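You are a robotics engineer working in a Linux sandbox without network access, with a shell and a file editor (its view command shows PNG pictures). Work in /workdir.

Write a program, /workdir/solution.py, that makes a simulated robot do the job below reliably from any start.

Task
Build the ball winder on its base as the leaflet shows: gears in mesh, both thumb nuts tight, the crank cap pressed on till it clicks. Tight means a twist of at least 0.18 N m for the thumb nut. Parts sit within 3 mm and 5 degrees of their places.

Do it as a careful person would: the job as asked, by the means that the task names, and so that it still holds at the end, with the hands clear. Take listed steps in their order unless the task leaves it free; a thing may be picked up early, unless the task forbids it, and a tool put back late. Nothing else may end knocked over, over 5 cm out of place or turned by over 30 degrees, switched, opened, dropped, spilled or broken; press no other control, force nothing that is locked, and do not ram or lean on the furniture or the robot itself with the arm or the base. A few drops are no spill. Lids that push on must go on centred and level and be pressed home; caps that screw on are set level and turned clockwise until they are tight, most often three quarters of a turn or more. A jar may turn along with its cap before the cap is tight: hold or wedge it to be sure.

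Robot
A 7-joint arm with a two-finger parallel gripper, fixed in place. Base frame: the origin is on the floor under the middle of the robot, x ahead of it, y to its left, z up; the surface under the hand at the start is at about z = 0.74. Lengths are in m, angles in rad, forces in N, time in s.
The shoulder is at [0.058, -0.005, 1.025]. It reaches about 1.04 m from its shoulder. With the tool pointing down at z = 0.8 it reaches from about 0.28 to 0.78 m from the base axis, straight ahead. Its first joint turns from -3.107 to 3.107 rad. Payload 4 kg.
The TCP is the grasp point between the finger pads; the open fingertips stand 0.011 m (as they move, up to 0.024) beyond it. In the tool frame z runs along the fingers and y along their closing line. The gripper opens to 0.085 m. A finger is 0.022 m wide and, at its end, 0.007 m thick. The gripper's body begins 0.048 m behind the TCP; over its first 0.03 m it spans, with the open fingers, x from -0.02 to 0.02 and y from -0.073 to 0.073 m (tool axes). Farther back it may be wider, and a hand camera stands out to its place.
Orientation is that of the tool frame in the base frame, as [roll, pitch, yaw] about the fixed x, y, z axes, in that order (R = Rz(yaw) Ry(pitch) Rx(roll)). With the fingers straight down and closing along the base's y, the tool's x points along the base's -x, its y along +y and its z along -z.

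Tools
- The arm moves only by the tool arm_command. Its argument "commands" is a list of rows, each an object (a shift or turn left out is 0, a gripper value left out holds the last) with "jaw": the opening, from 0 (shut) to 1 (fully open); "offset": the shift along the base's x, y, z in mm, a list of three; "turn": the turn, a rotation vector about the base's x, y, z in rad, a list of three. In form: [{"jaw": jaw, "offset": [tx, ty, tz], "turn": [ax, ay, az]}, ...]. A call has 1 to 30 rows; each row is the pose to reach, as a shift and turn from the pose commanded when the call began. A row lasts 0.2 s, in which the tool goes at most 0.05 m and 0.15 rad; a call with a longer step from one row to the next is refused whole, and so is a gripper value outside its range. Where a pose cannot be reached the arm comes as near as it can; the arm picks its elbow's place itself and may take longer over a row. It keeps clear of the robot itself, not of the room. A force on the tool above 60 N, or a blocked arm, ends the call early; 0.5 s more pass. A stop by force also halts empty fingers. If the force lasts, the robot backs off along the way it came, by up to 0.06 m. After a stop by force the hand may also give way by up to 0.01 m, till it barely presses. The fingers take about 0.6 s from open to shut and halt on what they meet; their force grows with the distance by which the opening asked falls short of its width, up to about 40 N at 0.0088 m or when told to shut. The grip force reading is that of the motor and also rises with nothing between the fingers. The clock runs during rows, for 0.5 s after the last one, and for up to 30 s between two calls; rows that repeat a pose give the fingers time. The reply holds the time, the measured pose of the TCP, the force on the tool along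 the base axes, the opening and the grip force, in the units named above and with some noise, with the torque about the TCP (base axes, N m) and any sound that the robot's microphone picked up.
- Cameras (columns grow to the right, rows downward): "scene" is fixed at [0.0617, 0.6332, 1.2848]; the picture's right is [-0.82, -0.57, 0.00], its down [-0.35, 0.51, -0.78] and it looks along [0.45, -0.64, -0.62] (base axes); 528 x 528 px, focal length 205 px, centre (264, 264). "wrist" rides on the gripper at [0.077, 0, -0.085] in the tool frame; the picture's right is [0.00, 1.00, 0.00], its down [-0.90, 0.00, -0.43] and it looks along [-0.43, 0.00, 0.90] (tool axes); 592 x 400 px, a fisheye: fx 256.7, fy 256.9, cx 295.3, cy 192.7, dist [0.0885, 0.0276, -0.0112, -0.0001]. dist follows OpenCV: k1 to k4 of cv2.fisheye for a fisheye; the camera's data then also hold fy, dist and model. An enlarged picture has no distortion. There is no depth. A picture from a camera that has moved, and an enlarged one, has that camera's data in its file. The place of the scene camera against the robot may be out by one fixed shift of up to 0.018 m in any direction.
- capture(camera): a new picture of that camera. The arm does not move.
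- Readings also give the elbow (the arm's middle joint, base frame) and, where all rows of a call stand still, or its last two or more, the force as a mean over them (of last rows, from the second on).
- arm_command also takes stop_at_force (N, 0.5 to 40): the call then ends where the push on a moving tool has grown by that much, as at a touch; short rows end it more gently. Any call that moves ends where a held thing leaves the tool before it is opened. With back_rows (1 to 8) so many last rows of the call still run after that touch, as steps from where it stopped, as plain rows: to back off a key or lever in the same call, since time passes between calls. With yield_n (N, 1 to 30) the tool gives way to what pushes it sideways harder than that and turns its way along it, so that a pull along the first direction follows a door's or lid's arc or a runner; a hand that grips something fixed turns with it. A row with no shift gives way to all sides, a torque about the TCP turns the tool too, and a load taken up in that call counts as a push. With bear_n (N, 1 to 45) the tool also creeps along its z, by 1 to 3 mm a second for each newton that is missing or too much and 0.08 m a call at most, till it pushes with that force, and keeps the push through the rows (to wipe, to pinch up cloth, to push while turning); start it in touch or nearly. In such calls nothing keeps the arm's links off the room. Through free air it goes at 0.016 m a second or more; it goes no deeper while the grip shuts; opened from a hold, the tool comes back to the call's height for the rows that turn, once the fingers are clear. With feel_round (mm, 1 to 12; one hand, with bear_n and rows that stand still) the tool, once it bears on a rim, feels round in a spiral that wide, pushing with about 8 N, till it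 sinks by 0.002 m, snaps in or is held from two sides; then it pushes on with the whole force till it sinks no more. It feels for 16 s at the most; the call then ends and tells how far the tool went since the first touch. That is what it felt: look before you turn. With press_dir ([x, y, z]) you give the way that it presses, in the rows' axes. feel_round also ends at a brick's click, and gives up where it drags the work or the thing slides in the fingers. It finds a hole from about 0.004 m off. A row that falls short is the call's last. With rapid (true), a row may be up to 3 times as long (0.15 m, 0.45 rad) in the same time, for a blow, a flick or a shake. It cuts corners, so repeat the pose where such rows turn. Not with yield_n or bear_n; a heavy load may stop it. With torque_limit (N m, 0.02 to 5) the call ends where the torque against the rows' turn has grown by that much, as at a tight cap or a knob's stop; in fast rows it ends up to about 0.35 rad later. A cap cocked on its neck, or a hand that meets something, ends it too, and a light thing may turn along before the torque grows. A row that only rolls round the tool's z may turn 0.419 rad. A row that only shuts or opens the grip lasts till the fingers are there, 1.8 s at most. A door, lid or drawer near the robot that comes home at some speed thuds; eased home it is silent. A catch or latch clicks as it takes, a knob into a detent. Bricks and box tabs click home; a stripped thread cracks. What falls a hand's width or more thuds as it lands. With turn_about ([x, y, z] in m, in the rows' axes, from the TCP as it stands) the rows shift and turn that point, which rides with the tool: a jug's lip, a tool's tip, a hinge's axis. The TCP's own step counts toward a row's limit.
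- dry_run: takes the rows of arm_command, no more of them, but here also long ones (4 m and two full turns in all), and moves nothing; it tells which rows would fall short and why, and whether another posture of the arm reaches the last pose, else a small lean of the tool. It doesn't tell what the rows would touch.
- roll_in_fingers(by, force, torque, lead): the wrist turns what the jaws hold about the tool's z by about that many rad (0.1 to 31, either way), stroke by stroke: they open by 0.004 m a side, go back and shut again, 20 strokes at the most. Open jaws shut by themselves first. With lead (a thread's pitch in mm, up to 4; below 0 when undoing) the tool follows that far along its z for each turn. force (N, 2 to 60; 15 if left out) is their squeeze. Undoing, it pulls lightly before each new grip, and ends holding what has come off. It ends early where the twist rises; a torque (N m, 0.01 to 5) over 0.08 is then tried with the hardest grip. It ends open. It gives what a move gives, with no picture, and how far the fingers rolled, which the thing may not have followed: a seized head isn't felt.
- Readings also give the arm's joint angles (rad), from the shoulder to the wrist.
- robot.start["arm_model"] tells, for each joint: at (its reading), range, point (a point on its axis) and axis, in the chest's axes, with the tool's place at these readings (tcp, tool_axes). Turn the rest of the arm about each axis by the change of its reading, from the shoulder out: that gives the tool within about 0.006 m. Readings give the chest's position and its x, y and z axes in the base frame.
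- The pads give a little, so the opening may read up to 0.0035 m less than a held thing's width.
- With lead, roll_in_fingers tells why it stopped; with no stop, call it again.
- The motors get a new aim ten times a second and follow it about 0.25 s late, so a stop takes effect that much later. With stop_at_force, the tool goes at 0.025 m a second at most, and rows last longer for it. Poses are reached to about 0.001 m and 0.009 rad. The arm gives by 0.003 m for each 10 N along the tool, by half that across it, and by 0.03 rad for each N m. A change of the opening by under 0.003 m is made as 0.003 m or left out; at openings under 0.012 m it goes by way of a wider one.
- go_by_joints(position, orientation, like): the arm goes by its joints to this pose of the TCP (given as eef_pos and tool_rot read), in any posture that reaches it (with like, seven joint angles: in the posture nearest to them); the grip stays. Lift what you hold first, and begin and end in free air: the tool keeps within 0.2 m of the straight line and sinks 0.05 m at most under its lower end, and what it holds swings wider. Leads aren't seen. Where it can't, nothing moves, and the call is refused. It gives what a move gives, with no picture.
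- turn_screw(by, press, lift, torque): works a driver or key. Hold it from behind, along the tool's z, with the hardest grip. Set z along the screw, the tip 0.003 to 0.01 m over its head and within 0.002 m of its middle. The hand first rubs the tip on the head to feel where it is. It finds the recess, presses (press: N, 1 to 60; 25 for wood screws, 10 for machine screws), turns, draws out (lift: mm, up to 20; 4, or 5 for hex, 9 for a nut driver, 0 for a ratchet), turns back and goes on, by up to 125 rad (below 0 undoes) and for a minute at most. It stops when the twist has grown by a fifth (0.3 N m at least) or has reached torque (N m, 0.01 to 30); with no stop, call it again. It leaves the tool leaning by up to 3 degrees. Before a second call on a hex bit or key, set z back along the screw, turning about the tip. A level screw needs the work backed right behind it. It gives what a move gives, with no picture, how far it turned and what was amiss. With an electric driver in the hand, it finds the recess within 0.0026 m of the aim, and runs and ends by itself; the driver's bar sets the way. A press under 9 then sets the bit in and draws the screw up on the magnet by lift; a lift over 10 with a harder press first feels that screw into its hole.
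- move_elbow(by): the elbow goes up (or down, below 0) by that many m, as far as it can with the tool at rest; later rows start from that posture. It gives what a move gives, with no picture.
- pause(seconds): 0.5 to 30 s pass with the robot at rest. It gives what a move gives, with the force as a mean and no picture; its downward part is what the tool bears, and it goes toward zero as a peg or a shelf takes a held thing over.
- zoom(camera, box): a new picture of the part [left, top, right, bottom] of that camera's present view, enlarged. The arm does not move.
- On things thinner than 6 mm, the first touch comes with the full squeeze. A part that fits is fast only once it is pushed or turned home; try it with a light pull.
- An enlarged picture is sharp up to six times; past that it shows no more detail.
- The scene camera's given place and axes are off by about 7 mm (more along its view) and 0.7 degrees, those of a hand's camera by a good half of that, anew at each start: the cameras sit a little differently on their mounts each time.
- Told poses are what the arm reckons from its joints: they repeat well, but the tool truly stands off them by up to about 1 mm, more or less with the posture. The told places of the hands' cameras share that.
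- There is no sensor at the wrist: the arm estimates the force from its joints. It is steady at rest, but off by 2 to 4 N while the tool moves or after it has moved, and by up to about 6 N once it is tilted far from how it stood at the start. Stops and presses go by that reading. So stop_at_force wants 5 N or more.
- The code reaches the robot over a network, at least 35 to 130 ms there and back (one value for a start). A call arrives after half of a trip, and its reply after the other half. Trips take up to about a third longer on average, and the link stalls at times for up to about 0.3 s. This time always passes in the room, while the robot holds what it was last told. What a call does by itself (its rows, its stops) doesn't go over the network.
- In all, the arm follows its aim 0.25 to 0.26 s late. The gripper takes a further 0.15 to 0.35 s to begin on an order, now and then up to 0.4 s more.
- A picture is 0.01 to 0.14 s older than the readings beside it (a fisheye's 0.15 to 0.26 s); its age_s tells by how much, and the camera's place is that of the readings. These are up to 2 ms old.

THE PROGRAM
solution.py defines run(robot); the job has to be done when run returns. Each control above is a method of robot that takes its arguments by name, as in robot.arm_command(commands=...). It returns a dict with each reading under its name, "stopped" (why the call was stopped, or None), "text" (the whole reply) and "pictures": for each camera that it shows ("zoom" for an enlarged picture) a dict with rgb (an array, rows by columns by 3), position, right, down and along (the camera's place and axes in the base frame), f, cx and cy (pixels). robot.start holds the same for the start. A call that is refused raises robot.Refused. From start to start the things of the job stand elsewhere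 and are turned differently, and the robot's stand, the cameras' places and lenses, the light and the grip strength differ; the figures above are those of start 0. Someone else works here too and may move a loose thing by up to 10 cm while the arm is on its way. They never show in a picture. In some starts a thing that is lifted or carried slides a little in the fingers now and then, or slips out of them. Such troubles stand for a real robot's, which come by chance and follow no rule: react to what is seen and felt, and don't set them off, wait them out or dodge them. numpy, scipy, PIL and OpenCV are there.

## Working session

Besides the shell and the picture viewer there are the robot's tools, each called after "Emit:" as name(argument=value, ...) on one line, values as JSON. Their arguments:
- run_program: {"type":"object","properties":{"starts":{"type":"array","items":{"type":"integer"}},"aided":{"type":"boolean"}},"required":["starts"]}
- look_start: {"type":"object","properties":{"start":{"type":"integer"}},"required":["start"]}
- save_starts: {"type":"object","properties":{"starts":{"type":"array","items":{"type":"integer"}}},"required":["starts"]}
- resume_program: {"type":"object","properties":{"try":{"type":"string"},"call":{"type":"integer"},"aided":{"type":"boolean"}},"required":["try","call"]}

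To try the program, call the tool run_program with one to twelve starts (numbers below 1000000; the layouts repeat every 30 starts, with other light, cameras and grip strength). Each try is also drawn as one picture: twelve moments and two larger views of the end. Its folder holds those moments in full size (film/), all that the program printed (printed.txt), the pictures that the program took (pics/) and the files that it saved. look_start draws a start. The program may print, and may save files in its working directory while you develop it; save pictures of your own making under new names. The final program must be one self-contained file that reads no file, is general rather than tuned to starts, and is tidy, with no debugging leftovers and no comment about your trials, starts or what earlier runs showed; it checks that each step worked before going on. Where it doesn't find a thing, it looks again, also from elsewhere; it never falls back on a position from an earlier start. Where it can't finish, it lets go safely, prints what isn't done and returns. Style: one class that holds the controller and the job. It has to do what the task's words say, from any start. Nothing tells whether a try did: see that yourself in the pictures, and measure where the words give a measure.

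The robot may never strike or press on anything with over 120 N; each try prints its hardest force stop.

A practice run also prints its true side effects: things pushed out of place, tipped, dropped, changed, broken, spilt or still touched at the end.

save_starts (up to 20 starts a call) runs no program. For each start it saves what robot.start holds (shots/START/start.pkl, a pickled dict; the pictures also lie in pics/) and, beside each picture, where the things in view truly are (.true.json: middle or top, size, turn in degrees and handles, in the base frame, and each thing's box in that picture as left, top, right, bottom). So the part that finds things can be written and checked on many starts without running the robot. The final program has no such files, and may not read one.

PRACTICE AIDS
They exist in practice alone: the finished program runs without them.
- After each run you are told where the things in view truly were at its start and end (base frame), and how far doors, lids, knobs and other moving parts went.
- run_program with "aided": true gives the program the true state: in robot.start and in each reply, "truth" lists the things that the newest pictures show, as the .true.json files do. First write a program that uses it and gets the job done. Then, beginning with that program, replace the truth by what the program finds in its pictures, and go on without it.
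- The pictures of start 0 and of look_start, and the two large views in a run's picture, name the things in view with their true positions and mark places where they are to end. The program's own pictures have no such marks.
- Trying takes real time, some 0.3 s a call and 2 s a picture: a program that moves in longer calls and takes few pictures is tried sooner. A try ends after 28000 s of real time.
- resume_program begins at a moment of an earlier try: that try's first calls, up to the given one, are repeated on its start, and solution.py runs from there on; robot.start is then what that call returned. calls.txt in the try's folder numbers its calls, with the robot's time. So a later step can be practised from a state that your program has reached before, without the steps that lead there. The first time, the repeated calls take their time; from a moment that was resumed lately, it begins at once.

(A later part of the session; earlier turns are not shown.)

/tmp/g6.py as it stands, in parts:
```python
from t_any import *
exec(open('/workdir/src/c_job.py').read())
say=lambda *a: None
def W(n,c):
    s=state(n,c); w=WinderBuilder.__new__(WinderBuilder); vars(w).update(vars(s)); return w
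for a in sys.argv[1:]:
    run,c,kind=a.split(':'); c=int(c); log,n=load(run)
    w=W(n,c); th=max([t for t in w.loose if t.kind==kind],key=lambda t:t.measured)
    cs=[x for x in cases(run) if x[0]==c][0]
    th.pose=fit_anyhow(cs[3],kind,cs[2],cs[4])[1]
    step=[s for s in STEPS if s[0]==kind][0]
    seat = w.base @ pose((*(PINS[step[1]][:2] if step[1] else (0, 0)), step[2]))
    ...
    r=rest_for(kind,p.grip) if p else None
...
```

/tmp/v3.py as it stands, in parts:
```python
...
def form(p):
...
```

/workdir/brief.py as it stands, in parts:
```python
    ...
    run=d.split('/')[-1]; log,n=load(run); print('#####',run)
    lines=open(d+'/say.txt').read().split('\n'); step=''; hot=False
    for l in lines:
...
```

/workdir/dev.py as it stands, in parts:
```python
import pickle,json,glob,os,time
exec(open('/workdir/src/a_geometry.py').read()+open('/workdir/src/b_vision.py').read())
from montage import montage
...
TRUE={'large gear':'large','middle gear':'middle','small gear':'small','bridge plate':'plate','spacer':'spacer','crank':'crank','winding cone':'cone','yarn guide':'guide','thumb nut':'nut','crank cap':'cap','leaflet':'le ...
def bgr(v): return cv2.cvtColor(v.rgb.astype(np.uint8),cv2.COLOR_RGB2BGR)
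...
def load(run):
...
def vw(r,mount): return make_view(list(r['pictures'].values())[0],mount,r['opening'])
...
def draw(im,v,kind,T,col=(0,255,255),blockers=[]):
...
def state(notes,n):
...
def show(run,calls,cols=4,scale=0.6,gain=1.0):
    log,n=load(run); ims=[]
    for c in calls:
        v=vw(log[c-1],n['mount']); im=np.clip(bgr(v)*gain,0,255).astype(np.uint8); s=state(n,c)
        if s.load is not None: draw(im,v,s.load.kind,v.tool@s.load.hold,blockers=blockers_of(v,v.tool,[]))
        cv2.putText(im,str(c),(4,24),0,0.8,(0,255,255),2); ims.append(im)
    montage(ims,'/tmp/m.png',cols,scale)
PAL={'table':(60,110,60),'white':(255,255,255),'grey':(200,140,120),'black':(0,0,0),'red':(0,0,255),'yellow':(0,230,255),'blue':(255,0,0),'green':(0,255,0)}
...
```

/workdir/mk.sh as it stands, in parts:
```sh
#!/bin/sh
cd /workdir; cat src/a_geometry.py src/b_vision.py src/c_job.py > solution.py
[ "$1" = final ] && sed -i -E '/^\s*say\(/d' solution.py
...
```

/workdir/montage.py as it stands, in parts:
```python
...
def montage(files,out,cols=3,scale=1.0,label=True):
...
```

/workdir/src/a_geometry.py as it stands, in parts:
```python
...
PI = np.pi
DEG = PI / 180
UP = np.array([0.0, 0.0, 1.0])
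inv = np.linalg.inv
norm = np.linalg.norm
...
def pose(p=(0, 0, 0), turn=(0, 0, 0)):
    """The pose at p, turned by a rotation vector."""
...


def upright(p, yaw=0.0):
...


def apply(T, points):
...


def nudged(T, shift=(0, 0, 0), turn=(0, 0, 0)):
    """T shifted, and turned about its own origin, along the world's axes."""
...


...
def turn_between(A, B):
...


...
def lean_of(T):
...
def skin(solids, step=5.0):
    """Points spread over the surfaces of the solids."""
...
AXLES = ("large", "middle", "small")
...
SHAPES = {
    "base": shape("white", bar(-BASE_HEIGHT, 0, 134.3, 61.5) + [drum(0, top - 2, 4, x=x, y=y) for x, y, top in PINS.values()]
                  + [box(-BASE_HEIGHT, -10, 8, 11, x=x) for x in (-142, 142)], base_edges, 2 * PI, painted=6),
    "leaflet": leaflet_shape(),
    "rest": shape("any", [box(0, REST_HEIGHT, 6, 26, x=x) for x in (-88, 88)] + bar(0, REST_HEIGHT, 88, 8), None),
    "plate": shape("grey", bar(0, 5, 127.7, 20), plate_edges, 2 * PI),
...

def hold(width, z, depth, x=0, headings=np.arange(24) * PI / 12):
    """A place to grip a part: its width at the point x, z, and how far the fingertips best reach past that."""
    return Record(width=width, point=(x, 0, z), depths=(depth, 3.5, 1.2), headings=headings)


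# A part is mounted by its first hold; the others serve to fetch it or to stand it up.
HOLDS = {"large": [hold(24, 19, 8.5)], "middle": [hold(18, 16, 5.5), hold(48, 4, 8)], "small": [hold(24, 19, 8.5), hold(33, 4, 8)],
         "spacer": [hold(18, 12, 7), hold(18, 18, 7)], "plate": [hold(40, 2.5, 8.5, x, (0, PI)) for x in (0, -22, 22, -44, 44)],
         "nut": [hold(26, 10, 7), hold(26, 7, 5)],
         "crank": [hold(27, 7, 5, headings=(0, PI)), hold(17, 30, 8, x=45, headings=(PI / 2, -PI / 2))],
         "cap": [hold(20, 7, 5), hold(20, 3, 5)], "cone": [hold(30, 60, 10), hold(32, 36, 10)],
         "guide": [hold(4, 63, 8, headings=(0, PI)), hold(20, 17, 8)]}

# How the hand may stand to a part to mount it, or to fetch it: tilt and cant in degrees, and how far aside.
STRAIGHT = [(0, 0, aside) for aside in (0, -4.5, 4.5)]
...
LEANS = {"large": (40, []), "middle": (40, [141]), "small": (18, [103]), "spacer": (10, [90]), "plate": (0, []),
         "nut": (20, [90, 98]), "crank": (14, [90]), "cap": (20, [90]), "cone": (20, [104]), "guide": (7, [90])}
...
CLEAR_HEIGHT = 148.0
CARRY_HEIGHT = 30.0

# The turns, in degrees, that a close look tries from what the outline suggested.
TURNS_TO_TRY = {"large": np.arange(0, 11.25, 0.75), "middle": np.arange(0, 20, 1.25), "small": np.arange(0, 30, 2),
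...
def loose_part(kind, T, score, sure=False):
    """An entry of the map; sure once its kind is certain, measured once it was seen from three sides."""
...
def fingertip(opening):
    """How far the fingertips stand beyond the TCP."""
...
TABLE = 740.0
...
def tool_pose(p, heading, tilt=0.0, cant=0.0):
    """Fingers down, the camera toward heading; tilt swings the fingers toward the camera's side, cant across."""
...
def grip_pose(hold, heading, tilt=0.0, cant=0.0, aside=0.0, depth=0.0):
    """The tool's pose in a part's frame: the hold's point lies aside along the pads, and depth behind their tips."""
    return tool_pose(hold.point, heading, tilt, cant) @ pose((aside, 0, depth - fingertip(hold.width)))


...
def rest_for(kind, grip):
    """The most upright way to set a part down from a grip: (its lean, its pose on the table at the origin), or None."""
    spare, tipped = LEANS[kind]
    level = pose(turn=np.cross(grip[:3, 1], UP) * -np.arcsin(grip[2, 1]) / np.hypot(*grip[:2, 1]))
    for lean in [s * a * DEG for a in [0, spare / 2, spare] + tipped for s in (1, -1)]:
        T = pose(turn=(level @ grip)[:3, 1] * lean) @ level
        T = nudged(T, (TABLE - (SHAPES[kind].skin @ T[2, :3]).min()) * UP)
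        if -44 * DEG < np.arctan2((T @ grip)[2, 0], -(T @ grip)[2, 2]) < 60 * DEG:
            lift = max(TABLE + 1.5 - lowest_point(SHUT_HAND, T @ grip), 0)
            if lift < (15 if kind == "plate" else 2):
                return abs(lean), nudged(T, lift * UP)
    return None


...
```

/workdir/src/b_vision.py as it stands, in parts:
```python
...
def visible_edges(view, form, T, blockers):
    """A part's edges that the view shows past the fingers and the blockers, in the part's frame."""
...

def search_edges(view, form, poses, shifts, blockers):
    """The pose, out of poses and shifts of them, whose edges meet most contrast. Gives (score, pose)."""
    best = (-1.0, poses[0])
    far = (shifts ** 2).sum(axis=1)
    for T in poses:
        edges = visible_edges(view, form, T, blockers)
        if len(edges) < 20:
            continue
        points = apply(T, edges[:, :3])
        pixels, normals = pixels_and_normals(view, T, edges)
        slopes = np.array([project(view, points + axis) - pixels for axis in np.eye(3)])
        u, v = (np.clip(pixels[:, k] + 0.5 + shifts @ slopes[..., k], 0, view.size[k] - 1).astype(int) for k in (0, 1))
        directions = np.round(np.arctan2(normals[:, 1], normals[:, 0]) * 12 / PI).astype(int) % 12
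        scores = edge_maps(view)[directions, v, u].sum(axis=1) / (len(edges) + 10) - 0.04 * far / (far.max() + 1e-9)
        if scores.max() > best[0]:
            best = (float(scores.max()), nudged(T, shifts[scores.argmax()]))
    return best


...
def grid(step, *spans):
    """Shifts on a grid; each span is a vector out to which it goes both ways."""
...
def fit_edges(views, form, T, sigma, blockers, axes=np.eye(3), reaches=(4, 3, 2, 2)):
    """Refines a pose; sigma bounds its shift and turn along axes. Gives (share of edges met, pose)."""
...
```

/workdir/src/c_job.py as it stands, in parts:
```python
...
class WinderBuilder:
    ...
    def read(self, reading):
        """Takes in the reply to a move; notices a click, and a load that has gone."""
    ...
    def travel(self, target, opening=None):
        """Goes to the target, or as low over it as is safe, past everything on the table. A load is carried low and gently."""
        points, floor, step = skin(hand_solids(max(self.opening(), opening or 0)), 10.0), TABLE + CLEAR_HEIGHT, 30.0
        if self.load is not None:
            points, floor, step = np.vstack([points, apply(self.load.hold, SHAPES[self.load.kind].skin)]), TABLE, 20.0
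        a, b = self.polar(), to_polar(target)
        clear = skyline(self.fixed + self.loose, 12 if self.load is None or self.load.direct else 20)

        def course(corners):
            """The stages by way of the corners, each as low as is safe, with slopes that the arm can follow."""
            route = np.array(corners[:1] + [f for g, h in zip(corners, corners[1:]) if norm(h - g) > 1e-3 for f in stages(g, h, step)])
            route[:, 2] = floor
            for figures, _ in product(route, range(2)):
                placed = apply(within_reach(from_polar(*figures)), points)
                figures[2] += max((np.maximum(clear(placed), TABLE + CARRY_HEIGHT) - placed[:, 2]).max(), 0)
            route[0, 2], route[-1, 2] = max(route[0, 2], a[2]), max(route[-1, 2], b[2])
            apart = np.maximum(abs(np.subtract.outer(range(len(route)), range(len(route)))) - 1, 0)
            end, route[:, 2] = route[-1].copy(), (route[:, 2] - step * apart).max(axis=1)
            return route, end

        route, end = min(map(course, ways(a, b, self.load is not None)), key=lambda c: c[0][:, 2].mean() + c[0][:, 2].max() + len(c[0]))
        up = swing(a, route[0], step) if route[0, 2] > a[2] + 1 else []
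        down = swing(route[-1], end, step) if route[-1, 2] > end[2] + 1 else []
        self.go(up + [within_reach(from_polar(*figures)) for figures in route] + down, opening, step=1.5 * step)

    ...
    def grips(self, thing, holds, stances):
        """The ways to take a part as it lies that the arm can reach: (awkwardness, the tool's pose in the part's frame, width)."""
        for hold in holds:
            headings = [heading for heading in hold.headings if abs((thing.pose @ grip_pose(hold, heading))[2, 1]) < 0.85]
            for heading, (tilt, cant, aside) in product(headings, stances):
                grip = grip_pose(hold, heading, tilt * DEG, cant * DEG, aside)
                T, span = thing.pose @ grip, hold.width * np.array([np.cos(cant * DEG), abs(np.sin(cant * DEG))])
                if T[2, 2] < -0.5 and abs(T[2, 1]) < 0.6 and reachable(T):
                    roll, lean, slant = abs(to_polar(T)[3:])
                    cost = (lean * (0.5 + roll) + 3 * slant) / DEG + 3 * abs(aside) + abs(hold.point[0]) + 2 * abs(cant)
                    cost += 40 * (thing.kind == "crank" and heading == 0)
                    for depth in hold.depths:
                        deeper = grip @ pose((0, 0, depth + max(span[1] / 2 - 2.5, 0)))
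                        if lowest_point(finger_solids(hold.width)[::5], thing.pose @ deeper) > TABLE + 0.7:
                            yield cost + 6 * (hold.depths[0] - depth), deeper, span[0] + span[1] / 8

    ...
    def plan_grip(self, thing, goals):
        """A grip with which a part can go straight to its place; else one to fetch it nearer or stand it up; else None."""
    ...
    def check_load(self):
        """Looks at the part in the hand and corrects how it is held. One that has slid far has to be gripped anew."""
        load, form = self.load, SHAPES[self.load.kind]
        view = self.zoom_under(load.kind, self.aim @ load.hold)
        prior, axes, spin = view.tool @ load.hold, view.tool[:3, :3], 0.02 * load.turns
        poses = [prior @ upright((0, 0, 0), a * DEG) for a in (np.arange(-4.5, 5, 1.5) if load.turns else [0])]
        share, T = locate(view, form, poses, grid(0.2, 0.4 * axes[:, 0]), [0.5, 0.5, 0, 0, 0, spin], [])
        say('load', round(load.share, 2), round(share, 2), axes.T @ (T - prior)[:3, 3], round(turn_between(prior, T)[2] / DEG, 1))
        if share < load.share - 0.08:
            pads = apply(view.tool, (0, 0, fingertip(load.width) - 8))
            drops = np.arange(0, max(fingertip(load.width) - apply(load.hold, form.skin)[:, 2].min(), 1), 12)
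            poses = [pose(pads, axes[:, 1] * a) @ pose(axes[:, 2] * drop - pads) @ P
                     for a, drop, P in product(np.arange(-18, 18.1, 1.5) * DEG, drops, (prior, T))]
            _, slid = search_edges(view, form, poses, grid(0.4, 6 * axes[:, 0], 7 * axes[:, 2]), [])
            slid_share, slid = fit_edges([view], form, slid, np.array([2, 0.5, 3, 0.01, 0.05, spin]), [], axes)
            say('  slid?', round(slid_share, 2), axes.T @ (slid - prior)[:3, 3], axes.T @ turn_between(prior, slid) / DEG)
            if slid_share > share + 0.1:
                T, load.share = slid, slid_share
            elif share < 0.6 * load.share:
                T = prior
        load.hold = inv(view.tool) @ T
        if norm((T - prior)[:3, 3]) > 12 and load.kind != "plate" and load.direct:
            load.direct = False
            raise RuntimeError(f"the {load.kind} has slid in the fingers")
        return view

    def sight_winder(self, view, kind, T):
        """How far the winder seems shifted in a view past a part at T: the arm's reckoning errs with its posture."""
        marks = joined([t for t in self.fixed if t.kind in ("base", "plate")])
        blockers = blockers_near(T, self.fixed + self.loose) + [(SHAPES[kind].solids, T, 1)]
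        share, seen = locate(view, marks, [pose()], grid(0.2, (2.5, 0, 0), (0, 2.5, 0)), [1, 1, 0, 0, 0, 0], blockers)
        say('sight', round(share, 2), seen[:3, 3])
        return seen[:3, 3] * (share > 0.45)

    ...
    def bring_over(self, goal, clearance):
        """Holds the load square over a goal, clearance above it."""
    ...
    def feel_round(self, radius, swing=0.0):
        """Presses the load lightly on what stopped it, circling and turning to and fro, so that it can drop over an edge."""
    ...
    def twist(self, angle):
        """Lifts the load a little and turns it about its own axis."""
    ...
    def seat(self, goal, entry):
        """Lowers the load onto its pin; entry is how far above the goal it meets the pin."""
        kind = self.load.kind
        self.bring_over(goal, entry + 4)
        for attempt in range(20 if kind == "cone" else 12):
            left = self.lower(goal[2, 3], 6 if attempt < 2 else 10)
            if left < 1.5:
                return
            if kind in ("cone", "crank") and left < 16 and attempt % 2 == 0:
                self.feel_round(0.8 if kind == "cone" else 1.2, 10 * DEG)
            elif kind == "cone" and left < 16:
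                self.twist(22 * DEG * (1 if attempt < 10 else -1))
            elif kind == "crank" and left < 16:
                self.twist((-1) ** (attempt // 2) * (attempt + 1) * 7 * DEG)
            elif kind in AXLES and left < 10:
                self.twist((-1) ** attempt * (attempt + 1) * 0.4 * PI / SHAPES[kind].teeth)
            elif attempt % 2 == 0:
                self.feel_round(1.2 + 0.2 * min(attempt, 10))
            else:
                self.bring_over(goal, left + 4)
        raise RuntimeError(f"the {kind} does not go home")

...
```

```bash
cd /workdir && python - <<'E'
s=open('src/b_vision.py').read()
s=s.replace('''def search_edges(view, form, poses, shifts, blockers):
    """The pose, out of poses and shifts of them, whose edges meet most contrast. Gives (score, pose)."""''','''def search_edges(view, form, poses, shifts, blockers, least=0):
    """The pose, out of poses and shifts of them, whose edges meet most contrast; one with under least edges in view counts less."""''')
s=s.replace("/ (len(edges) + 10) - 0.04","/ (max(len(edges), least) + 10) - 0.04")
open('src/b_vision.py','w').write(s)
s=open('src/c_job.py').read()
s=s.replace("np.arange(-18, 18.1, 1.5) * DEG, drops, (prior, T))]","np.arange(-33, 33.1, 1.5) * DEG, drops, (prior, T))]")
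s=s.replace("grid(0.4, 6 * axes[:, 0], 7 * axes[:, 2]), [])\n","grid(0.4, 6 * axes[:, 0], 7 * axes[:, 2]), [], 0.8 * len(visible_edges(view, form, prior, [])))\n")
open('src/c_job.py','w').write(s)
E
cat > /tmp/ld2.py <<'E'
from dev import *
import re,sys
exec(open('/workdir/src/c_job.py').read())
out=[]
say=lambda *a: out.append(a)
if not os.path.exists('/tmp/slid.pkl'):
    C=[]
    for d in sorted(sum([glob.glob(f'/workdir/runs/{a}*') for a in ('027','028','029','030','032')],[])):
        run=d.split('/')[-1]; log,n=load(run); txt=open(d+'/say.txt').read(); first=None
        for m in re.finditer(r'\[(\d+)\] (held|load) (\S+) (\S+)',txt):
            c=int(m.group(1))
            if m.group(2)=='held': first=state(n,c).load; hc=c; continue
            if first is None: continue
            view=vw(log[c-1],n['mount']); T=view.tool@first.hold; tr=[t for t in log[c-1]['truth'] if TRUE.get(t['name'])==first.kind]
            mid=apply(T,(20.1*(first.kind=='crank'),0,SHAPES[first.kind].height/2))
            if tr:
                t=min(tr,key=lambda t:norm(mid-np.array(t['centre'])*1000))
                if norm(mid-np.array(t['centre'])*1000)>2.6 or abs(t['tilt']-lean_of(T)/DEG)>2: C.append((run,c,first,view,t,vw(log[hc-1],n['mount'])))
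            first=None
    pickle.dump(C,open('/tmp/slid.pkl','wb'))
ims=[]
for run,c,first,view,t,hv in pickle.load(open('/tmp/slid.pkl','rb')):
    w=WinderBuilder.__new__(WinderBuilder); w.load=first; form=SHAPES[first.kind]; h0=first.hold.copy()
    first.share=fit_edges([hv],form,hv.tool@first.hold,np.array([1,1,.3,0,0,0.05*first.turns]),[])[0]; s0=first.share
    w.zoom_under=lambda *a: view; w.aim=view.tool; out.clear(); t0=time.time(); err=''
    try: w.check_load()
    except RuntimeError as e: err='REGRIP'
    T=view.tool@first.hold; m=(20.1*(first.kind=='crank'),0,SHAPES[first.kind].height/2); true=apply(inv(view.tool),np.array(t['centre'])*1000)
    e=apply(first.hold,m)-true
    print(run,c,first.kind,f'{s0:.2f}',[o[2] if o[0]=='load' else o[1] for o in out],'slide',(true-apply(h0,m)).round(),'err',e.round(),'tilt',round(lean_of(T)/DEG),t['tilt'],err,round(time.time()-t0,1))
    if norm(e)>2.6:
        im=np.clip(bgr(view)*1.2,0,255).astype(np.uint8); draw(im,view,first.kind,T); cv2.putText(im,f'{run} {c}',(4,24),0,0.8,(0,255,255),2); ims.append(im)
if ims: montage(ims,'/tmp/m.png',4,0.5)
E
rm -f /tmp/slid.pkl; python /tmp/ld2.py | sed 's/np.float64//g'
```

```text
029_start21 161 plate 0.83 [0.19, 0.92] slide [-1.  0.  6.] err [ 0. -0.  0.] tilt 4 4  5.5
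029_start23 61 middle 0.94 [0.37, 0.69] slide [ 1.  1. -3.] err [-2. -1.  2.] tilt 2 0  1.1
029_start23 181 plate 0.84 [0.38, 0.78] slide [-1. -0.  5.] err [1. 0. 0.] tilt 0 0  2.1
029_start24 413 guide 0.40 [0.49] slide [ 3.  1. -0.] err [-3. -2.  0.] tilt 0 0  0.2
030_start29 138 plate 0.84 [0.41, 0.71] slide [ 0. -0.  3.] err [ 0.  0. -0.] tilt 0 0  2.1
032_start26 460 guide 0.72 [0.33, 0.38] slide [ 4.  1. 29.] err [ -4.  -1. -29.] tilt 1 9  5.2
032_start32 100 spacer 0.92 [0.4, 0.91] slide [-1. -0. -3.] err [ 1.  0. -0.] tilt 0 0  1.6
032_start32 474 cone 0.90 [0.32, 0.91] slide [ 0. -1.  4.] err [ 0.  1. -1.] tilt 0 0  8.1
032_start32 498 guide 0.78 [0.3, 0.56] slide [ 1.  0. 29.] err [ -5.  -0. -31.] tilt 15 12 REGRIP 7.4
032_start32 541 guide 0.73 [0.46, 0.62] slide [-20. -11.  29.] err [ 16.  11. -33.] tilt 13 13 REGRIP 8.4
032_start32 581 guide 0.77 [0.29, 0.63] slide [ 3. -5. 28.] err [-28.   4.   0.] tilt 33 7 REGRIP 7.9
032_start35 87 small 0.91 [0.19, 0.54] slide [-0. -1. 14.] err [0. 1. 0.] tilt 1 0 REGRIP 7.1
032_start35 452 cone 0.90 [0.18, 0.55] slide [-21.   1.  25.] err [-3. -1. -1.] tilt 27 24 REGRIP 8.5
032_start37 331 crank 0.91 [0.24, 0.85] slide [-2.  0. 19.] err [ 0. -0. -2.] tilt 25 25  6.3
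032_start37 493 guide 0.62 [0.69] slide [ 1.  0. -3.] err [-2. -0.  3.] tilt 0 0  0.2
```

View /tmp/m.png

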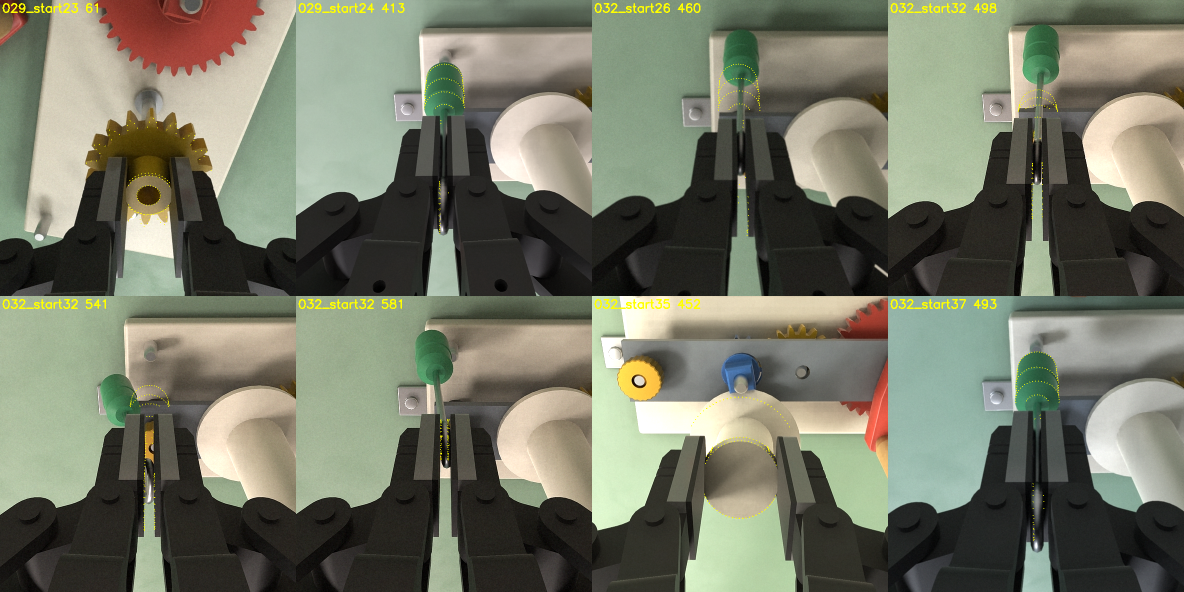

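```bash
cd /workdir && python - <<'E'
s=open('src/c_job.py').read()
old=s[s.index('        if share < load.share - 0.08:'):s.index('    def sight_winder')]
new='''        if share < load.share - 0.08:
            pads, least = apply(view.tool, (0, 0, fingertip(load.width) - 8)), 0.8 * len(visible_edges(view, form, prior, []))
            drops = np.arange(0, max(fingertip(load.width) - apply(load.hold, form.skin)[:, 2].min(), 1), 12)
            poses = [pose(pads, axes[:, 1] * a) @ pose(axes[:, 2] * drop - pads) @ P
                     for a, drop, P in product(np.arange(-33, 33.1, 1.5) * DEG, drops, (prior, T))]
            _, slid = search_edges(view, form, poses, grid(0.4, 9 * axes[:, 0], 7 * axes[:, 2]), [], least)
            slid_share, slid = fit_edges([view], form, slid, np.array([2, 0.5, 3, 0.01, 0.05, spin]), [], axes)
            slid_share *= min(len(visible_edges(view, form, slid, [])) / (least + 1), 1)
            say('  slid?', round(slid_share, 2), axes.T @ (slid - prior)[:3, 3], axes.T @ turn_between(prior, slid) / DEG)
            if slid_share > max(share + 0.1, 0.45):
                T, share = slid, slid_share
        lost = share < 0.65 * load.share
        load.hold = inv(view.tool) @ (prior if share < 0.5 and lost else T)
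        if lost or norm((T - prior)[:3, 3]) > 12 and load.kind != "plate":
            load.direct = False
            raise RuntimeError(f"the {load.kind} has slid in the fingers")
        return view

'''
s=s.replace(old,new)
s=s.replace('''            points, floor, step = np.vstack([points, apply(self.load.hold, SHAPES[self.load.kind].skin)]), TABLE, 20.0
''','''            form = SHAPES[self.load.kind]
            load = apply(self.load.hold, form.skin)
            points, floor, step = np.vstack([points, load, load + (0, 0, SAG * (form.height > 60))]), TABLE, 20.0
''')
open('src/c_job.py','w').write(s)
s=open('src/a_geometry.py').read()
s=s.replace('CARRY_HEIGHT = 30.0\n','CARRY_HEIGHT = 30.0\nSAG = 20.0  # more room under a tall part, which can slide far before it drops\n')
open('src/a_geometry.py','w').write(s)
E
python /tmp/ld2.py | sed 's/np.float64//g'; grep -h ' load ' runs/032*/say.txt | awk '{printf "%.2f\n", $4/$3}' | sort -n | head -30 | tr '\n' ' '
```

```text
029_start21 161 plate 0.83 [0.19, 0.92] slide [-1.  0.  6.] err [ 0. -0.  0.] tilt 4 4  10.4
029_start23 61 middle 0.94 [0.37, 0.89] slide [ 1.  1. -3.] err [-0. -1.  0.] tilt 0 0  2.0
029_start23 181 plate 0.84 [0.38, 0.78] slide [-1. -0.  5.] err [1. 0. 0.] tilt 0 0  3.0
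029_start24 413 guide 0.40 [0.49] slide [ 3.  1. -0.] err [-3. -2.  0.] tilt 0 0  0.2
030_start29 138 plate 0.84 [0.41, 0.71] slide [ 0. -0.  3.] err [ 0.  0. -0.] tilt 0 0  4.5
032_start26 460 guide 0.72 [0.33, 0.22] slide [ 4.  1. 29.] err [ -4.  -1. -29.] tilt 1 9 REGRIP 9.5
032_start32 100 spacer 0.92 [0.4, 0.91] slide [-1. -0. -3.] err [ 1.  0. -0.] tilt 0 0  3.5
032_start32 474 cone 0.90 [0.32, 0.91] slide [ 0. -1.  4.] err [ 0.  1. -1.] tilt 0 0  14.8
032_start32 498 guide 0.78 [0.3, 0.53] slide [ 1.  0. 29.] err [ -5.  -0. -31.] tilt 15 12 REGRIP 8.8
032_start32 541 guide 0.73 [0.46, 0.5] slide [-20. -11.  29.] err [ 20.  11. -29.] tilt 0 13 REGRIP 11.0
032_start32 581 guide 0.77 [0.29, 0.45] slide [ 3. -5. 28.] err [ -3.   5. -28.] tilt 1 7 REGRIP 11.5
032_start35 87 small 0.91 [0.19, 0.55] slide [-0. -1. 14.] err [0. 1. 0.] tilt 0 0 REGRIP 8.4
032_start35 452 cone 0.90 [0.18, 0.55] slide [-21.   1.  25.] err [-3. -1. -1.] tilt 27 24 REGRIP 11.7
032_start37 331 crank 0.91 [0.24, 0.8] slide [-2.  0. 19.] err [ 0. -0. -3.] tilt 26 25  7.5
032_start37 493 guide 0.62 [0.69] slide [ 1.  0. -3.] err [-2. -0.  3.] tilt 0 0  0.1
0.20 0.21 0.26 0.38 0.38 0.41 0.43 0.46 0.62 0.64 0.81 0.82 0.82 0.83 0.84 0.85 0.86 0.86 0.86 0.87 0.87 0.87 0.88 0.89 0.90 0.90 0.91 0.91 0.91 0.92 
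```

```bash
cd /workdir && cat > /tmp/lf.py <<'E'
import re,glob,sys,collections
D=collections.defaultdict(list)
for d in sorted(sum([glob.glob(f'/workdir/runs/{a}*') for a in sys.argv[1:]],[])):
    kind=None; seq=[]; put=False
    for l in open(d+'/say.txt'):
        w=l.split()
        if len(w)<2: continue
        if w[1]=='==': kind=w[2]; seq=[]
        if w[1]=='goal': seq=[]; put=False
        if w[1]=='put': put=True
        if w[1]=='lower' and not put: seq.append(float(w[2]))
        if w[1]=='confirm' and seq: D[kind].append(seq); seq=[]
for k,v in D.items():
    print(k,len(v),'single:',sorted(s[0] for s in v if len(s)==1)[::max(1,len(v)//8)],max([s[0] for s in v if len(s)==1] or [0]),'multi:',[s for s in v if len(s)>1] if k!='cone' else [(len(s),s[-2:]) for s in v if len(s)>1])
E
python /tmp/lf.py 029 030 032
```

```text
large 22 single: [0.1, 0.3, 0.4, 0.5, 0.5, 0.5, 0.6, 0.6, 0.6, 0.7, 0.8] 0.9 multi: []
middle 22 single: [-0.4, -0.1, -0.0, 0.1, 0.1, 0.1, 0.2, 0.2, 0.3, 0.4] 0.6 multi: [[25.8, 25.4, 25.6, 25.6, 25.7, 25.5, 25.4, -1.3], [6.6, 6.4, 6.5, 6.4, -0.1]]
small 22 single: [-0.1, 0.1, 0.2, 0.3, 0.3, 0.4, 0.4, 0.4, 0.6, 0.7] 0.7 multi: [[7.6, 0.4], [52.4, 0.6]]
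spacer 44 single: [-0.4, 0.0, 0.3] 0.6 multi: [[26.7, 26.7, 26.6, 26.6, 26.7, 26.7, 26.5, 26.5, 26.7, 26.6, 26.5, -0.5], [27.0, 0.2], [27.4, 0.5], [42.1, 27.2, 0.2], [27.0, -0.2], [26.8, -0.0], [27.5, 26.9, 27.0, 0.4], [26.7, 0.6], [27.1, 26.3, 26.5, -0.1], [26.9, 0.3], [27.2, 26.5, 26.6, 0.4], [27.3, 0.4], [26.6, 0.4], [27.0, -0.0], [26.9, 0.3], [27.1, 0.1], [27.3, 0.2], [26.7, 0.3], [26.4, 0.3], [27.0, -0.1], [27.0, -0.0], [26.9, -0.1], [27.4, 26.6, 0.5], [27.6, 26.1, 27.0, 0.7], [26.9, 0.0], [27.5, 0.4], [27.1, 0.1], [26.9, 26.9, -0.4], [26.4, -0.3]]
plate 23 single: [-0.0, 0.2, 0.3, 0.4, 0.4, 0.4, 0.5] 0.5 multi: [[13.5, 13.4, 13.1, -1.1], [16.7, 16.6, 8.4, 7.9, 2.0, 0.9], [1.9, 0.6], [1.8, 0.2], [2.2, 1.3], [2.2, 0.5], [1.8, 1.2], [1.8, 0.4], [1.8, 0.3], [1.9, 0.4]]
nut 43 single: [-0.1, 0.0, 0.2, 0.4, 0.5, 0.5, 0.6, 0.6] 0.8 multi: [[5.8, 0.3], [4.9, -0.4], [5.4, 0.3]]
crank 21 single: [-1.5, 0.4, 0.4, 0.5, 0.5, 0.6, 0.7, 0.7, 0.8, 1.1] 1.1 multi: [[1.8, 1.6, 1.7, 1.6, 1.5, 0.6]]
cap 21 single: [-0.5, -0.2, -0.1, -0.0, -0.0, 0.1, 0.1, 0.2, 0.2, 0.3] 0.4 multi: [[8.4, 0.1]]
cone 21 single: [0.3] 0.3 multi: [(2, [12.2, -0.1]), (2, [13.3, 0.6]), (2, [12.6, 0.6]), (2, [12.8, 0.7]), (3, [13.2, 0.3]), (8, [13.7, 0.5]), (6, [13.3, 0.2]), (8, [14.0, 0.9]), (8, [13.4, 0.3]), (6, [12.4, 0.3]), (2, [13.6, 0.5]), (3, [13.5, 0.6]), (9, [13.6, 0.6]), (2, [12.2, 0.4]), (4, [13.4, 0.5]), (8, [13.4, 0.3]), (4, [13.9, 0.8]), (2, [13.1, 0.2]), (3, [13.3, 0.5]), (8, [12.6, 0.3])]
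guide 21 single: [-1.8, -0.2, -0.2, -0.1, -0.0, 0.2, 0.2, 0.3, 0.4, 0.6, 1.1] 1.1 multi: []
```

```bash
cd /workdir && python - <<'E'
s=open('src/a_geometry.py').read()
s=s.replace('''def hold(width, z, depth, x=0, headings=np.arange(24) * PI / 12):
    """A place to grip a part: its width at the point x, z, and how far the fingertips best reach past that."""
    return Record(width=width, point=(x, 0, z), depths=(depth, 3.5, 1.2), headings=headings)
''','''def hold(width, z, depth, x=0, headings=np.arange(24) * PI / 12, across=0.0):
    """A place to grip a part: its width at the point x, z, and how far the fingertips best reach past that."""
    return Record(width=width, frame=pose((x, 0, z), (across, 0, 0)), depths=(depth, 3.5, 1.2), headings=headings)


def end_faces(height):
    """The hold on the two ends of a part that lies on its side."""
    return hold(height, height / 2, 7, headings=(0, PI), across=89.9 * DEG)
''')
old=s[s.index('HOLDS = {'):s.index('# How the hand may stand')]
new='''HOLDS = {"large": [hold(24, 19, 8.5)], "middle": [hold(18, 16, 5.5), hold(48, 4, 8)],
         "small": [hold(24, 19, 8.5), hold(33, 4, 8), end_faces(41)], "spacer": [hold(18, 12, 7), hold(18, 18, 7), end_faces(24)],
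         "plate": [hold(40, 2.5, 8.5, x, (0, PI)) for x in (0, -22, 22, -44, 44)], "nut": [hold(26, 10, 7), hold(26, 7, 5), end_faces(15)],
         "crank": [hold(27, 7, 5, headings=(0, PI)), hold(17, 30, 8, x=45, headings=(PI / 2, -PI / 2))],
         "cap": [hold(20, 7, 5), hold(20, 3, 5), end_faces(15)], "cone": [hold(30, 60, 10), hold(32, 36, 10)],
         "guide": [hold(4, 63, 8, headings=(0, PI)), hold(20, 17, 8)]}

'''
s=s.replace(old,new)
s=s.replace("return tool_pose(hold.point, heading, tilt, cant) @ pose","return hold.frame @ tool_pose((0, 0, 0), heading, tilt, cant) @ pose")
s=s.replace("                return abs(lean), nudged(T, lift * UP)","                return max(abs(lean), PI / 2 * (abs(grip[2, 1]) > 0.9)), nudged(T, lift * UP)")
open('src/a_geometry.py','w').write(s)
s=open('src/c_job.py').read()
s=s.replace("abs(hold.point[0])","abs(hold.frame[0, 3])")
old=s[s.index('            if left < 1.5:\n                return\n'):s.index('            else:\n                self.bring_over(goal, left + 4)')]
new='''            if left < min(1.5 + 0.2 * attempt, 2.4):
                return
            on_square = kind in ("cone", "crank") and 4 < left < 16
            if on_square and attempt % 2 == 0:
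                self.feel_round(0.8 if kind == "cone" else 1.2, 10 * DEG)
            elif on_square and kind == "cone":
                self.twist(22 * DEG * (1 if attempt < 10 else -1))
            elif on_square:
                self.twist((-1) ** (attempt // 2) * (attempt + 1) * 7 * DEG)
            elif kind in AXLES and 4 < left < 10:
                self.twist((-1) ** attempt * (attempt + 1) * 0.4 * PI / SHAPES[kind].teeth)
            elif attempt % 2 == 0:
                self.feel_round((1.2, 0.8, 1.9, 1.0, 2.8, 1.4)[attempt // 2 % 6])
'''
s=s.replace(old,new)
open('src/c_job.py','w').write(s)
E
grep -n '\.point' src/*.py; python /tmp/g6.py 032_start32:276:nut 032_start32:288:nut 032_start32:306:nut 032_start32:325:nut 030_start32:243:nut
cat > /tmp/g9.py <<'E'
from dev import *
exec(open('/workdir/src/c_job.py').read())
say=lambda *a: None
w=WinderBuilder.__new__(WinderBuilder); w.fixed=[]; w.loose=[]
for kind in ('nut','cap','spacer','small'):
    for r in (330,500,760,850,950,1000):
        row=[]
        for yaw in (0,30,60,90,120,150,180):
            T=pose(turn=(0,0,yaw*DEG))@pose(turn=(0,LEANS[kind][1][0]*DEG,0))@upright((0,0,0),1.0); T=nudged(T,(60+r,0,TABLE-(SHAPES[kind].skin@T[2,:3]).min()))
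            p=w.plan_grip(loose_part(kind,T,1),[pose()])
            row.append('  -  ' if not p else f"{round(p.cost):4d}{'E' if abs(p.grip[2,1])>0.9 else ' '}")
        print(kind,r,' '.join(row))
E
python /tmp/g9.py
```

```text
  fit 0.92 0.77 [ 214.37 -791.44  753.5 ] 88 6
  fit 0.92 0.76 [ 214.37 -791.41  753.48] 88 6
  fit 0.76 0.47 [ 219.42 -790.9   753.6 ] 89 -172
  fit 0.83 0.39 [ 217.44 -790.64  753.22] 91 -158
  fit 0.8 0.39 [ 217.06 -790.77  752.47] 89 -158
  fit 0.92 0.78 [ 214.36 -791.42  753.49] 88 6
  fit 0.92 0.76 [ 214.38 -791.4   753.52] 88 6
  fit 0.92 0.77 [ 214.38 -791.41  753.49] 88 6
  fit 0.91 0.77 [ 214.38 -791.4   753.51] 88 6
  fit 0.92 0.78 [ 214.37 -791.44  753.5 ] 88 6
  fit 0.92 0.77 [ 214.36 -791.44  753.49] 88 6
  fit 0.92 0.78 [ 214.36 -791.43  753.5 ] 88 6
  fit 0.92 0.77 [ 214.38 -791.4   753.48] 88 6
  fit 0.92 0.77 [ 214.36 -791.42  753.5 ] 88 6
  fit 0.92 0.78 [ 214.38 -791.4   753.52] 88 6
  fit 0.92 0.78 [ 214.38 -791.41  753.49] 88 6
  fit 0.92 0.78 [ 214.38 -791.41  753.49] 88 6
032_start32:276:nut lean 88 t 1.6 (403, False, np.float64(15.0), np.float64(27.0), [800.0, -79.0, 773.0, -6.0, 18.0, 2.0], 90, [76.0, 174.0, 766.0, -174.0, 50.0, 0.0])
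  fit 0.93 0.74 [ 214.11 -791.33  753.48] 89 6
  fit 0.93 0.77 [ 214.12 -791.3   753.48] 89 6
  fit 0.82 0.4 [ 217.5  -790.48  752.97] 90 -157
  fit 0.78 0.51 [ 218.74 -791.03  753.84] 90 -179
  fit 0.93 0.75 [ 214.12 -791.34  753.49] 89 6
  fit 0.93 0.74 [ 214.13 -791.3   753.49] 89 6
  fit 0.93 0.76 [ 214.12 -791.34  753.49] 89 6
  fit 0.93 0.72 [ 214.13 -791.33  753.47] 89 6
  fit 0.93 0.74 [ 214.12 -791.34  753.48] 89 6
  fit 0.93 0.75 [ 214.14 -791.34  753.5 ] 89 6
  fit 0.93 0.74 [ 214.12 -791.34  753.49] 89 6
  fit 0.93 0.74 [ 214.11 -791.33  753.48] 89 6
  fit 0.93 0.74 [ 214.12 -791.34  753.48] 89 6
  fit 0.93 0.76 [ 214.11 -791.32  753.48] 89 6
  fit 0.93 0.74 [ 214.18 -791.32  753.49] 89 6
  fit 0.93 0.76 [ 214.12 -791.34  753.49] 89 6
032_start32:288:nut lean 89 t 2.0 (280, False, np.float64(26.0), np.float64(38.0), [800.0, -79.0, 774.0, 80.0, -13.0, -19.0], 20, [75.0, 174.0, 764.0, 156.0, 55.0, -0.0])
  fit 0.93 0.8 [ 236.19 -782.    748.42] 179 -103
  fit 0.93 0.8 [ 236.19 -782.    748.42] 179 -108
  fit 0.93 0.81 [ 236.19 -782.    748.41] 179 -106
  fit 0.84 0.75 [ 236.17 -781.98  742.92] 1 -76
  fit 0.84 0.73 [ 236.17 -781.99  742.92] 1 -76
  fit 0.84 0.74 [ 236.18 -782.02  742.91] 0 -80
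  fit 0.93 0.79 [ 236.17 -782.    748.41] 179 -132
  fit 0.93 0.8 [ 236.19 -782.    748.41] 179 -111
  fit 0.93 0.8 [ 236.19 -782.01  748.41] 179 -109
  fit 0.93 0.81 [ 236.19 -782.01  748.41] 179 -106
  fit 0.93 0.81 [ 236.19 -781.99  748.4 ] 179 -115
  fit 0.93 0.8 [ 236.2  -781.99  748.39] 179 -105
  fit 0.93 0.81 [ 236.19 -782.    748.41] 179 -110
  fit 0.93 0.81 [ 236.19 -782.01  748.41] 179 -107
  fit 0.93 0.81 [ 236.19 -782.01  748.41] 179 -104
  fit 0.93 0.8 [ 236.19 -782.01  748.41] 179 -106
  fit 0.93 0.8 [ 236.19 -782.01  748.41] 179 -105
  fit 0.93 0.81 [ 236.19 -782.    748.42] 179 -99
032_start32:306:nut lean 179 t 3.8 (509, False, np.float64(26.0), np.float64(38.0), [793.0, -77.0, 769.0, -52.0, 51.0, 0.0], 90, [52.0, -170.0, 767.0, 125.0, -40.0, 0.0])
  fit 0.93 0.74 [ 543.89 -188.16  753.25] 89 -120
  fit 0.93 0.74 [ 543.91 -188.17  753.25] 89 -120
  fit 0.93 0.74 [ 543.93 -188.18  753.24] 89 -120
  fit 0.93 0.74 [ 543.91 -188.17  753.25] 89 -120
  fit 0.81 0.59 [ 541.23 -192.51  753.23] 89 58
  fit 0.78 0.51 [ 541.77 -192.53  754.11] 94 59
  fit 0.78 0.5 [ 541.85 -193.07  753.53] 92 66
  fit 0.72 0.46 [ 542.38 -190.15  749.71] 5 -103
  fit 0.93 0.73 [ 543.95 -188.19  753.24] 89 -120
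  fit 0.93 0.74 [ 543.91 -188.17  753.25] 89 -120
  fit 0.93 0.74 [ 543.91 -188.17  753.24] 89 -120
  fit 0.93 0.73 [ 543.93 -188.18  753.24] 89 -120
  fit 0.86 0.61 [ 543.53 -188.79  753.1 ] 83 -118
  fit 0.93 0.74 [ 543.91 -188.17  753.25] 89 -120
  fit 0.93 0.74 [ 543.9  -188.16  753.25] 89 -120
  fit 0.93 0.74 [ 543.93 -188.18  753.24] 89 -120
  fit 0.93 0.74 [ 543.93 -188.18  753.25] 89 -120
  fit 0.86 0.61 [ 543.56 -188.81  753.07] 83 -118
  fit 0.93 0.74 [ 543.9  -188.16  753.25] 89 -120
  fit 0.93 0.75 [ 543.91 -188.17  753.24] 89 -120
032_start32:325:nut lean 89 t 3.7 (131, False, np.float64(26.0), np.float64(38.0), [518.0, -23.0, 772.0, -98.0, -34.0, -2.0], 0, [41.0, -180.0, 764.0, 0.0, 55.0, -0.0])
  fit 0.85 0.53 [ 545.64 -732.53  751.65] 88 72
  fit 0.85 0.53 [ 545.72 -732.59  751.59] 88 70
  fit 0.84 0.53 [ 545.76 -732.6   751.76] 88 70
  fit 0.85 0.54 [ 545.82 -732.68  751.74] 88 70
  fit 0.85 0.55 [ 545.86 -732.71  751.7 ] 88 69
  fit 0.81 0.46 [ 544.34 -727.97  752.24] 90 -26
  fit 0.76 0.44 [ 546.69 -731.67  754.14] 92 102
  fit 0.75 0.41 [ 547.4  -729.23  752.18] 91 158
  fit 0.68 0.52 [ 545.38 -729.87  751.36] 89 -136
  fit 0.66 0.46 [ 548.51 -732.46  751.8 ] 82 73
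  fit 0.71 0.47 [ 546.65 -731.55  749.34] 82 72
  fit 0.86 0.54 [ 545.72 -732.59  751.71] 88 71
  fit 0.8 0.56 [ 545.92 -731.99  752.23] 82 72
  fit 0.83 0.53 [ 546.05 -732.79  751.4 ] 89 67
  fit 0.84 0.56 [ 545.69 -732.55  751.49] 87 73
  fit 0.84 0.54 [ 545.94 -732.75  751.38] 89 67
  fit 0.84 0.54 [ 545.96 -732.75  751.59] 89 68
  fit 0.82 0.57 [ 546.19 -732.88  750.79] 88 69
  fit 0.83 0.54 [ 546.04 -732.78  751.37] 89 67
  fit 0.83 0.53 [ 546.09 -732.8   751.23] 89 68
  fit 0.83 0.56 [ 545.98 -732.76  751.52] 89 66
030_start32:243:nut lean 87 t 1.9 None
nut 330   80    95   114   135   157   371   371 
nut 500   80    96   115   136   155   126   139 
nut 760  385   391   411   254   154   126    98 
nut 850  411   432   528    -    265   126    98 
nut 950  432   585    -     -     -    136    98 
nut 1000   -     -     -     -     -     -    106 
cap 330  125   139   148   158   207   386   386 
cap 500  125   139   148   158   170   175   157 
cap 760  403   408   415   484   170   175   143 
cap 850  429   452   555    -    541   175   143 
cap 950  451   512    -     -     -    173   143 
cap 1000   -     -     -     -     -     -    143 
spacer 330   99   114   133   153   175   405   404 
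spacer 500   99   114   133   154   174   144   404 
spacer 760  421   426   448   505   173   144   116 
spacer 850  454   470    -     -    574   144   116 
spacer 950  476    -     -     -     -    144   116 
spacer 1000   -     -     -     -     -     -    123 
small 330  113   129   149   171   197   314   421 
small 500  133   130   150   172   195   168   421 
small 760  426   433   441   267   193   163   133 
small 850  441   455   553   583   286   163   133 
small 950  462   521    -     -    696   163   133 
small 1000  523    -     -     -     -    270   133 
```

```bash
cd /workdir; ls; wc -l src/*.py; cat mk.sh
```

```text
brief.py
dev.py
lib0.py
m_base.py
m_base2.py
m_col.py
m_fing.py
m_parts.py
m_parts2.py
mk.sh
mkdrill.py
mkres.py
montage.py
pics
runs
shots
slips.py
solution.py
src
start0
t1.py
t2.py
t_any.py
t_find.py
t_lay.py
t_mount.py
t_sur.py
vis.py
  525 src/a_geometry.py
  484 src/b_vision.py
  736 src/c_job.py
   51 src/y_drill.py
   27 src/y_drop.py
   59 src/z_dev.py
 1882 total
#!/bin/sh
cd /workdir; cat src/a_geometry.py src/b_vision.py src/c_job.py > solution.py
[ "$1" = final ] && sed -i -E '/^\s*say\(/d' solution.py
[ "$1" = final ] || cat src/z_dev.py >> solution.py
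[ "$1" = drop -o "$1" = drill ] && cat src/y_$1.py >> solution.py && echo "$2" >> solution.py
python -c "import ast;ast.parse(open('/workdir/solution.py').read())" && wc -l solution.py
```

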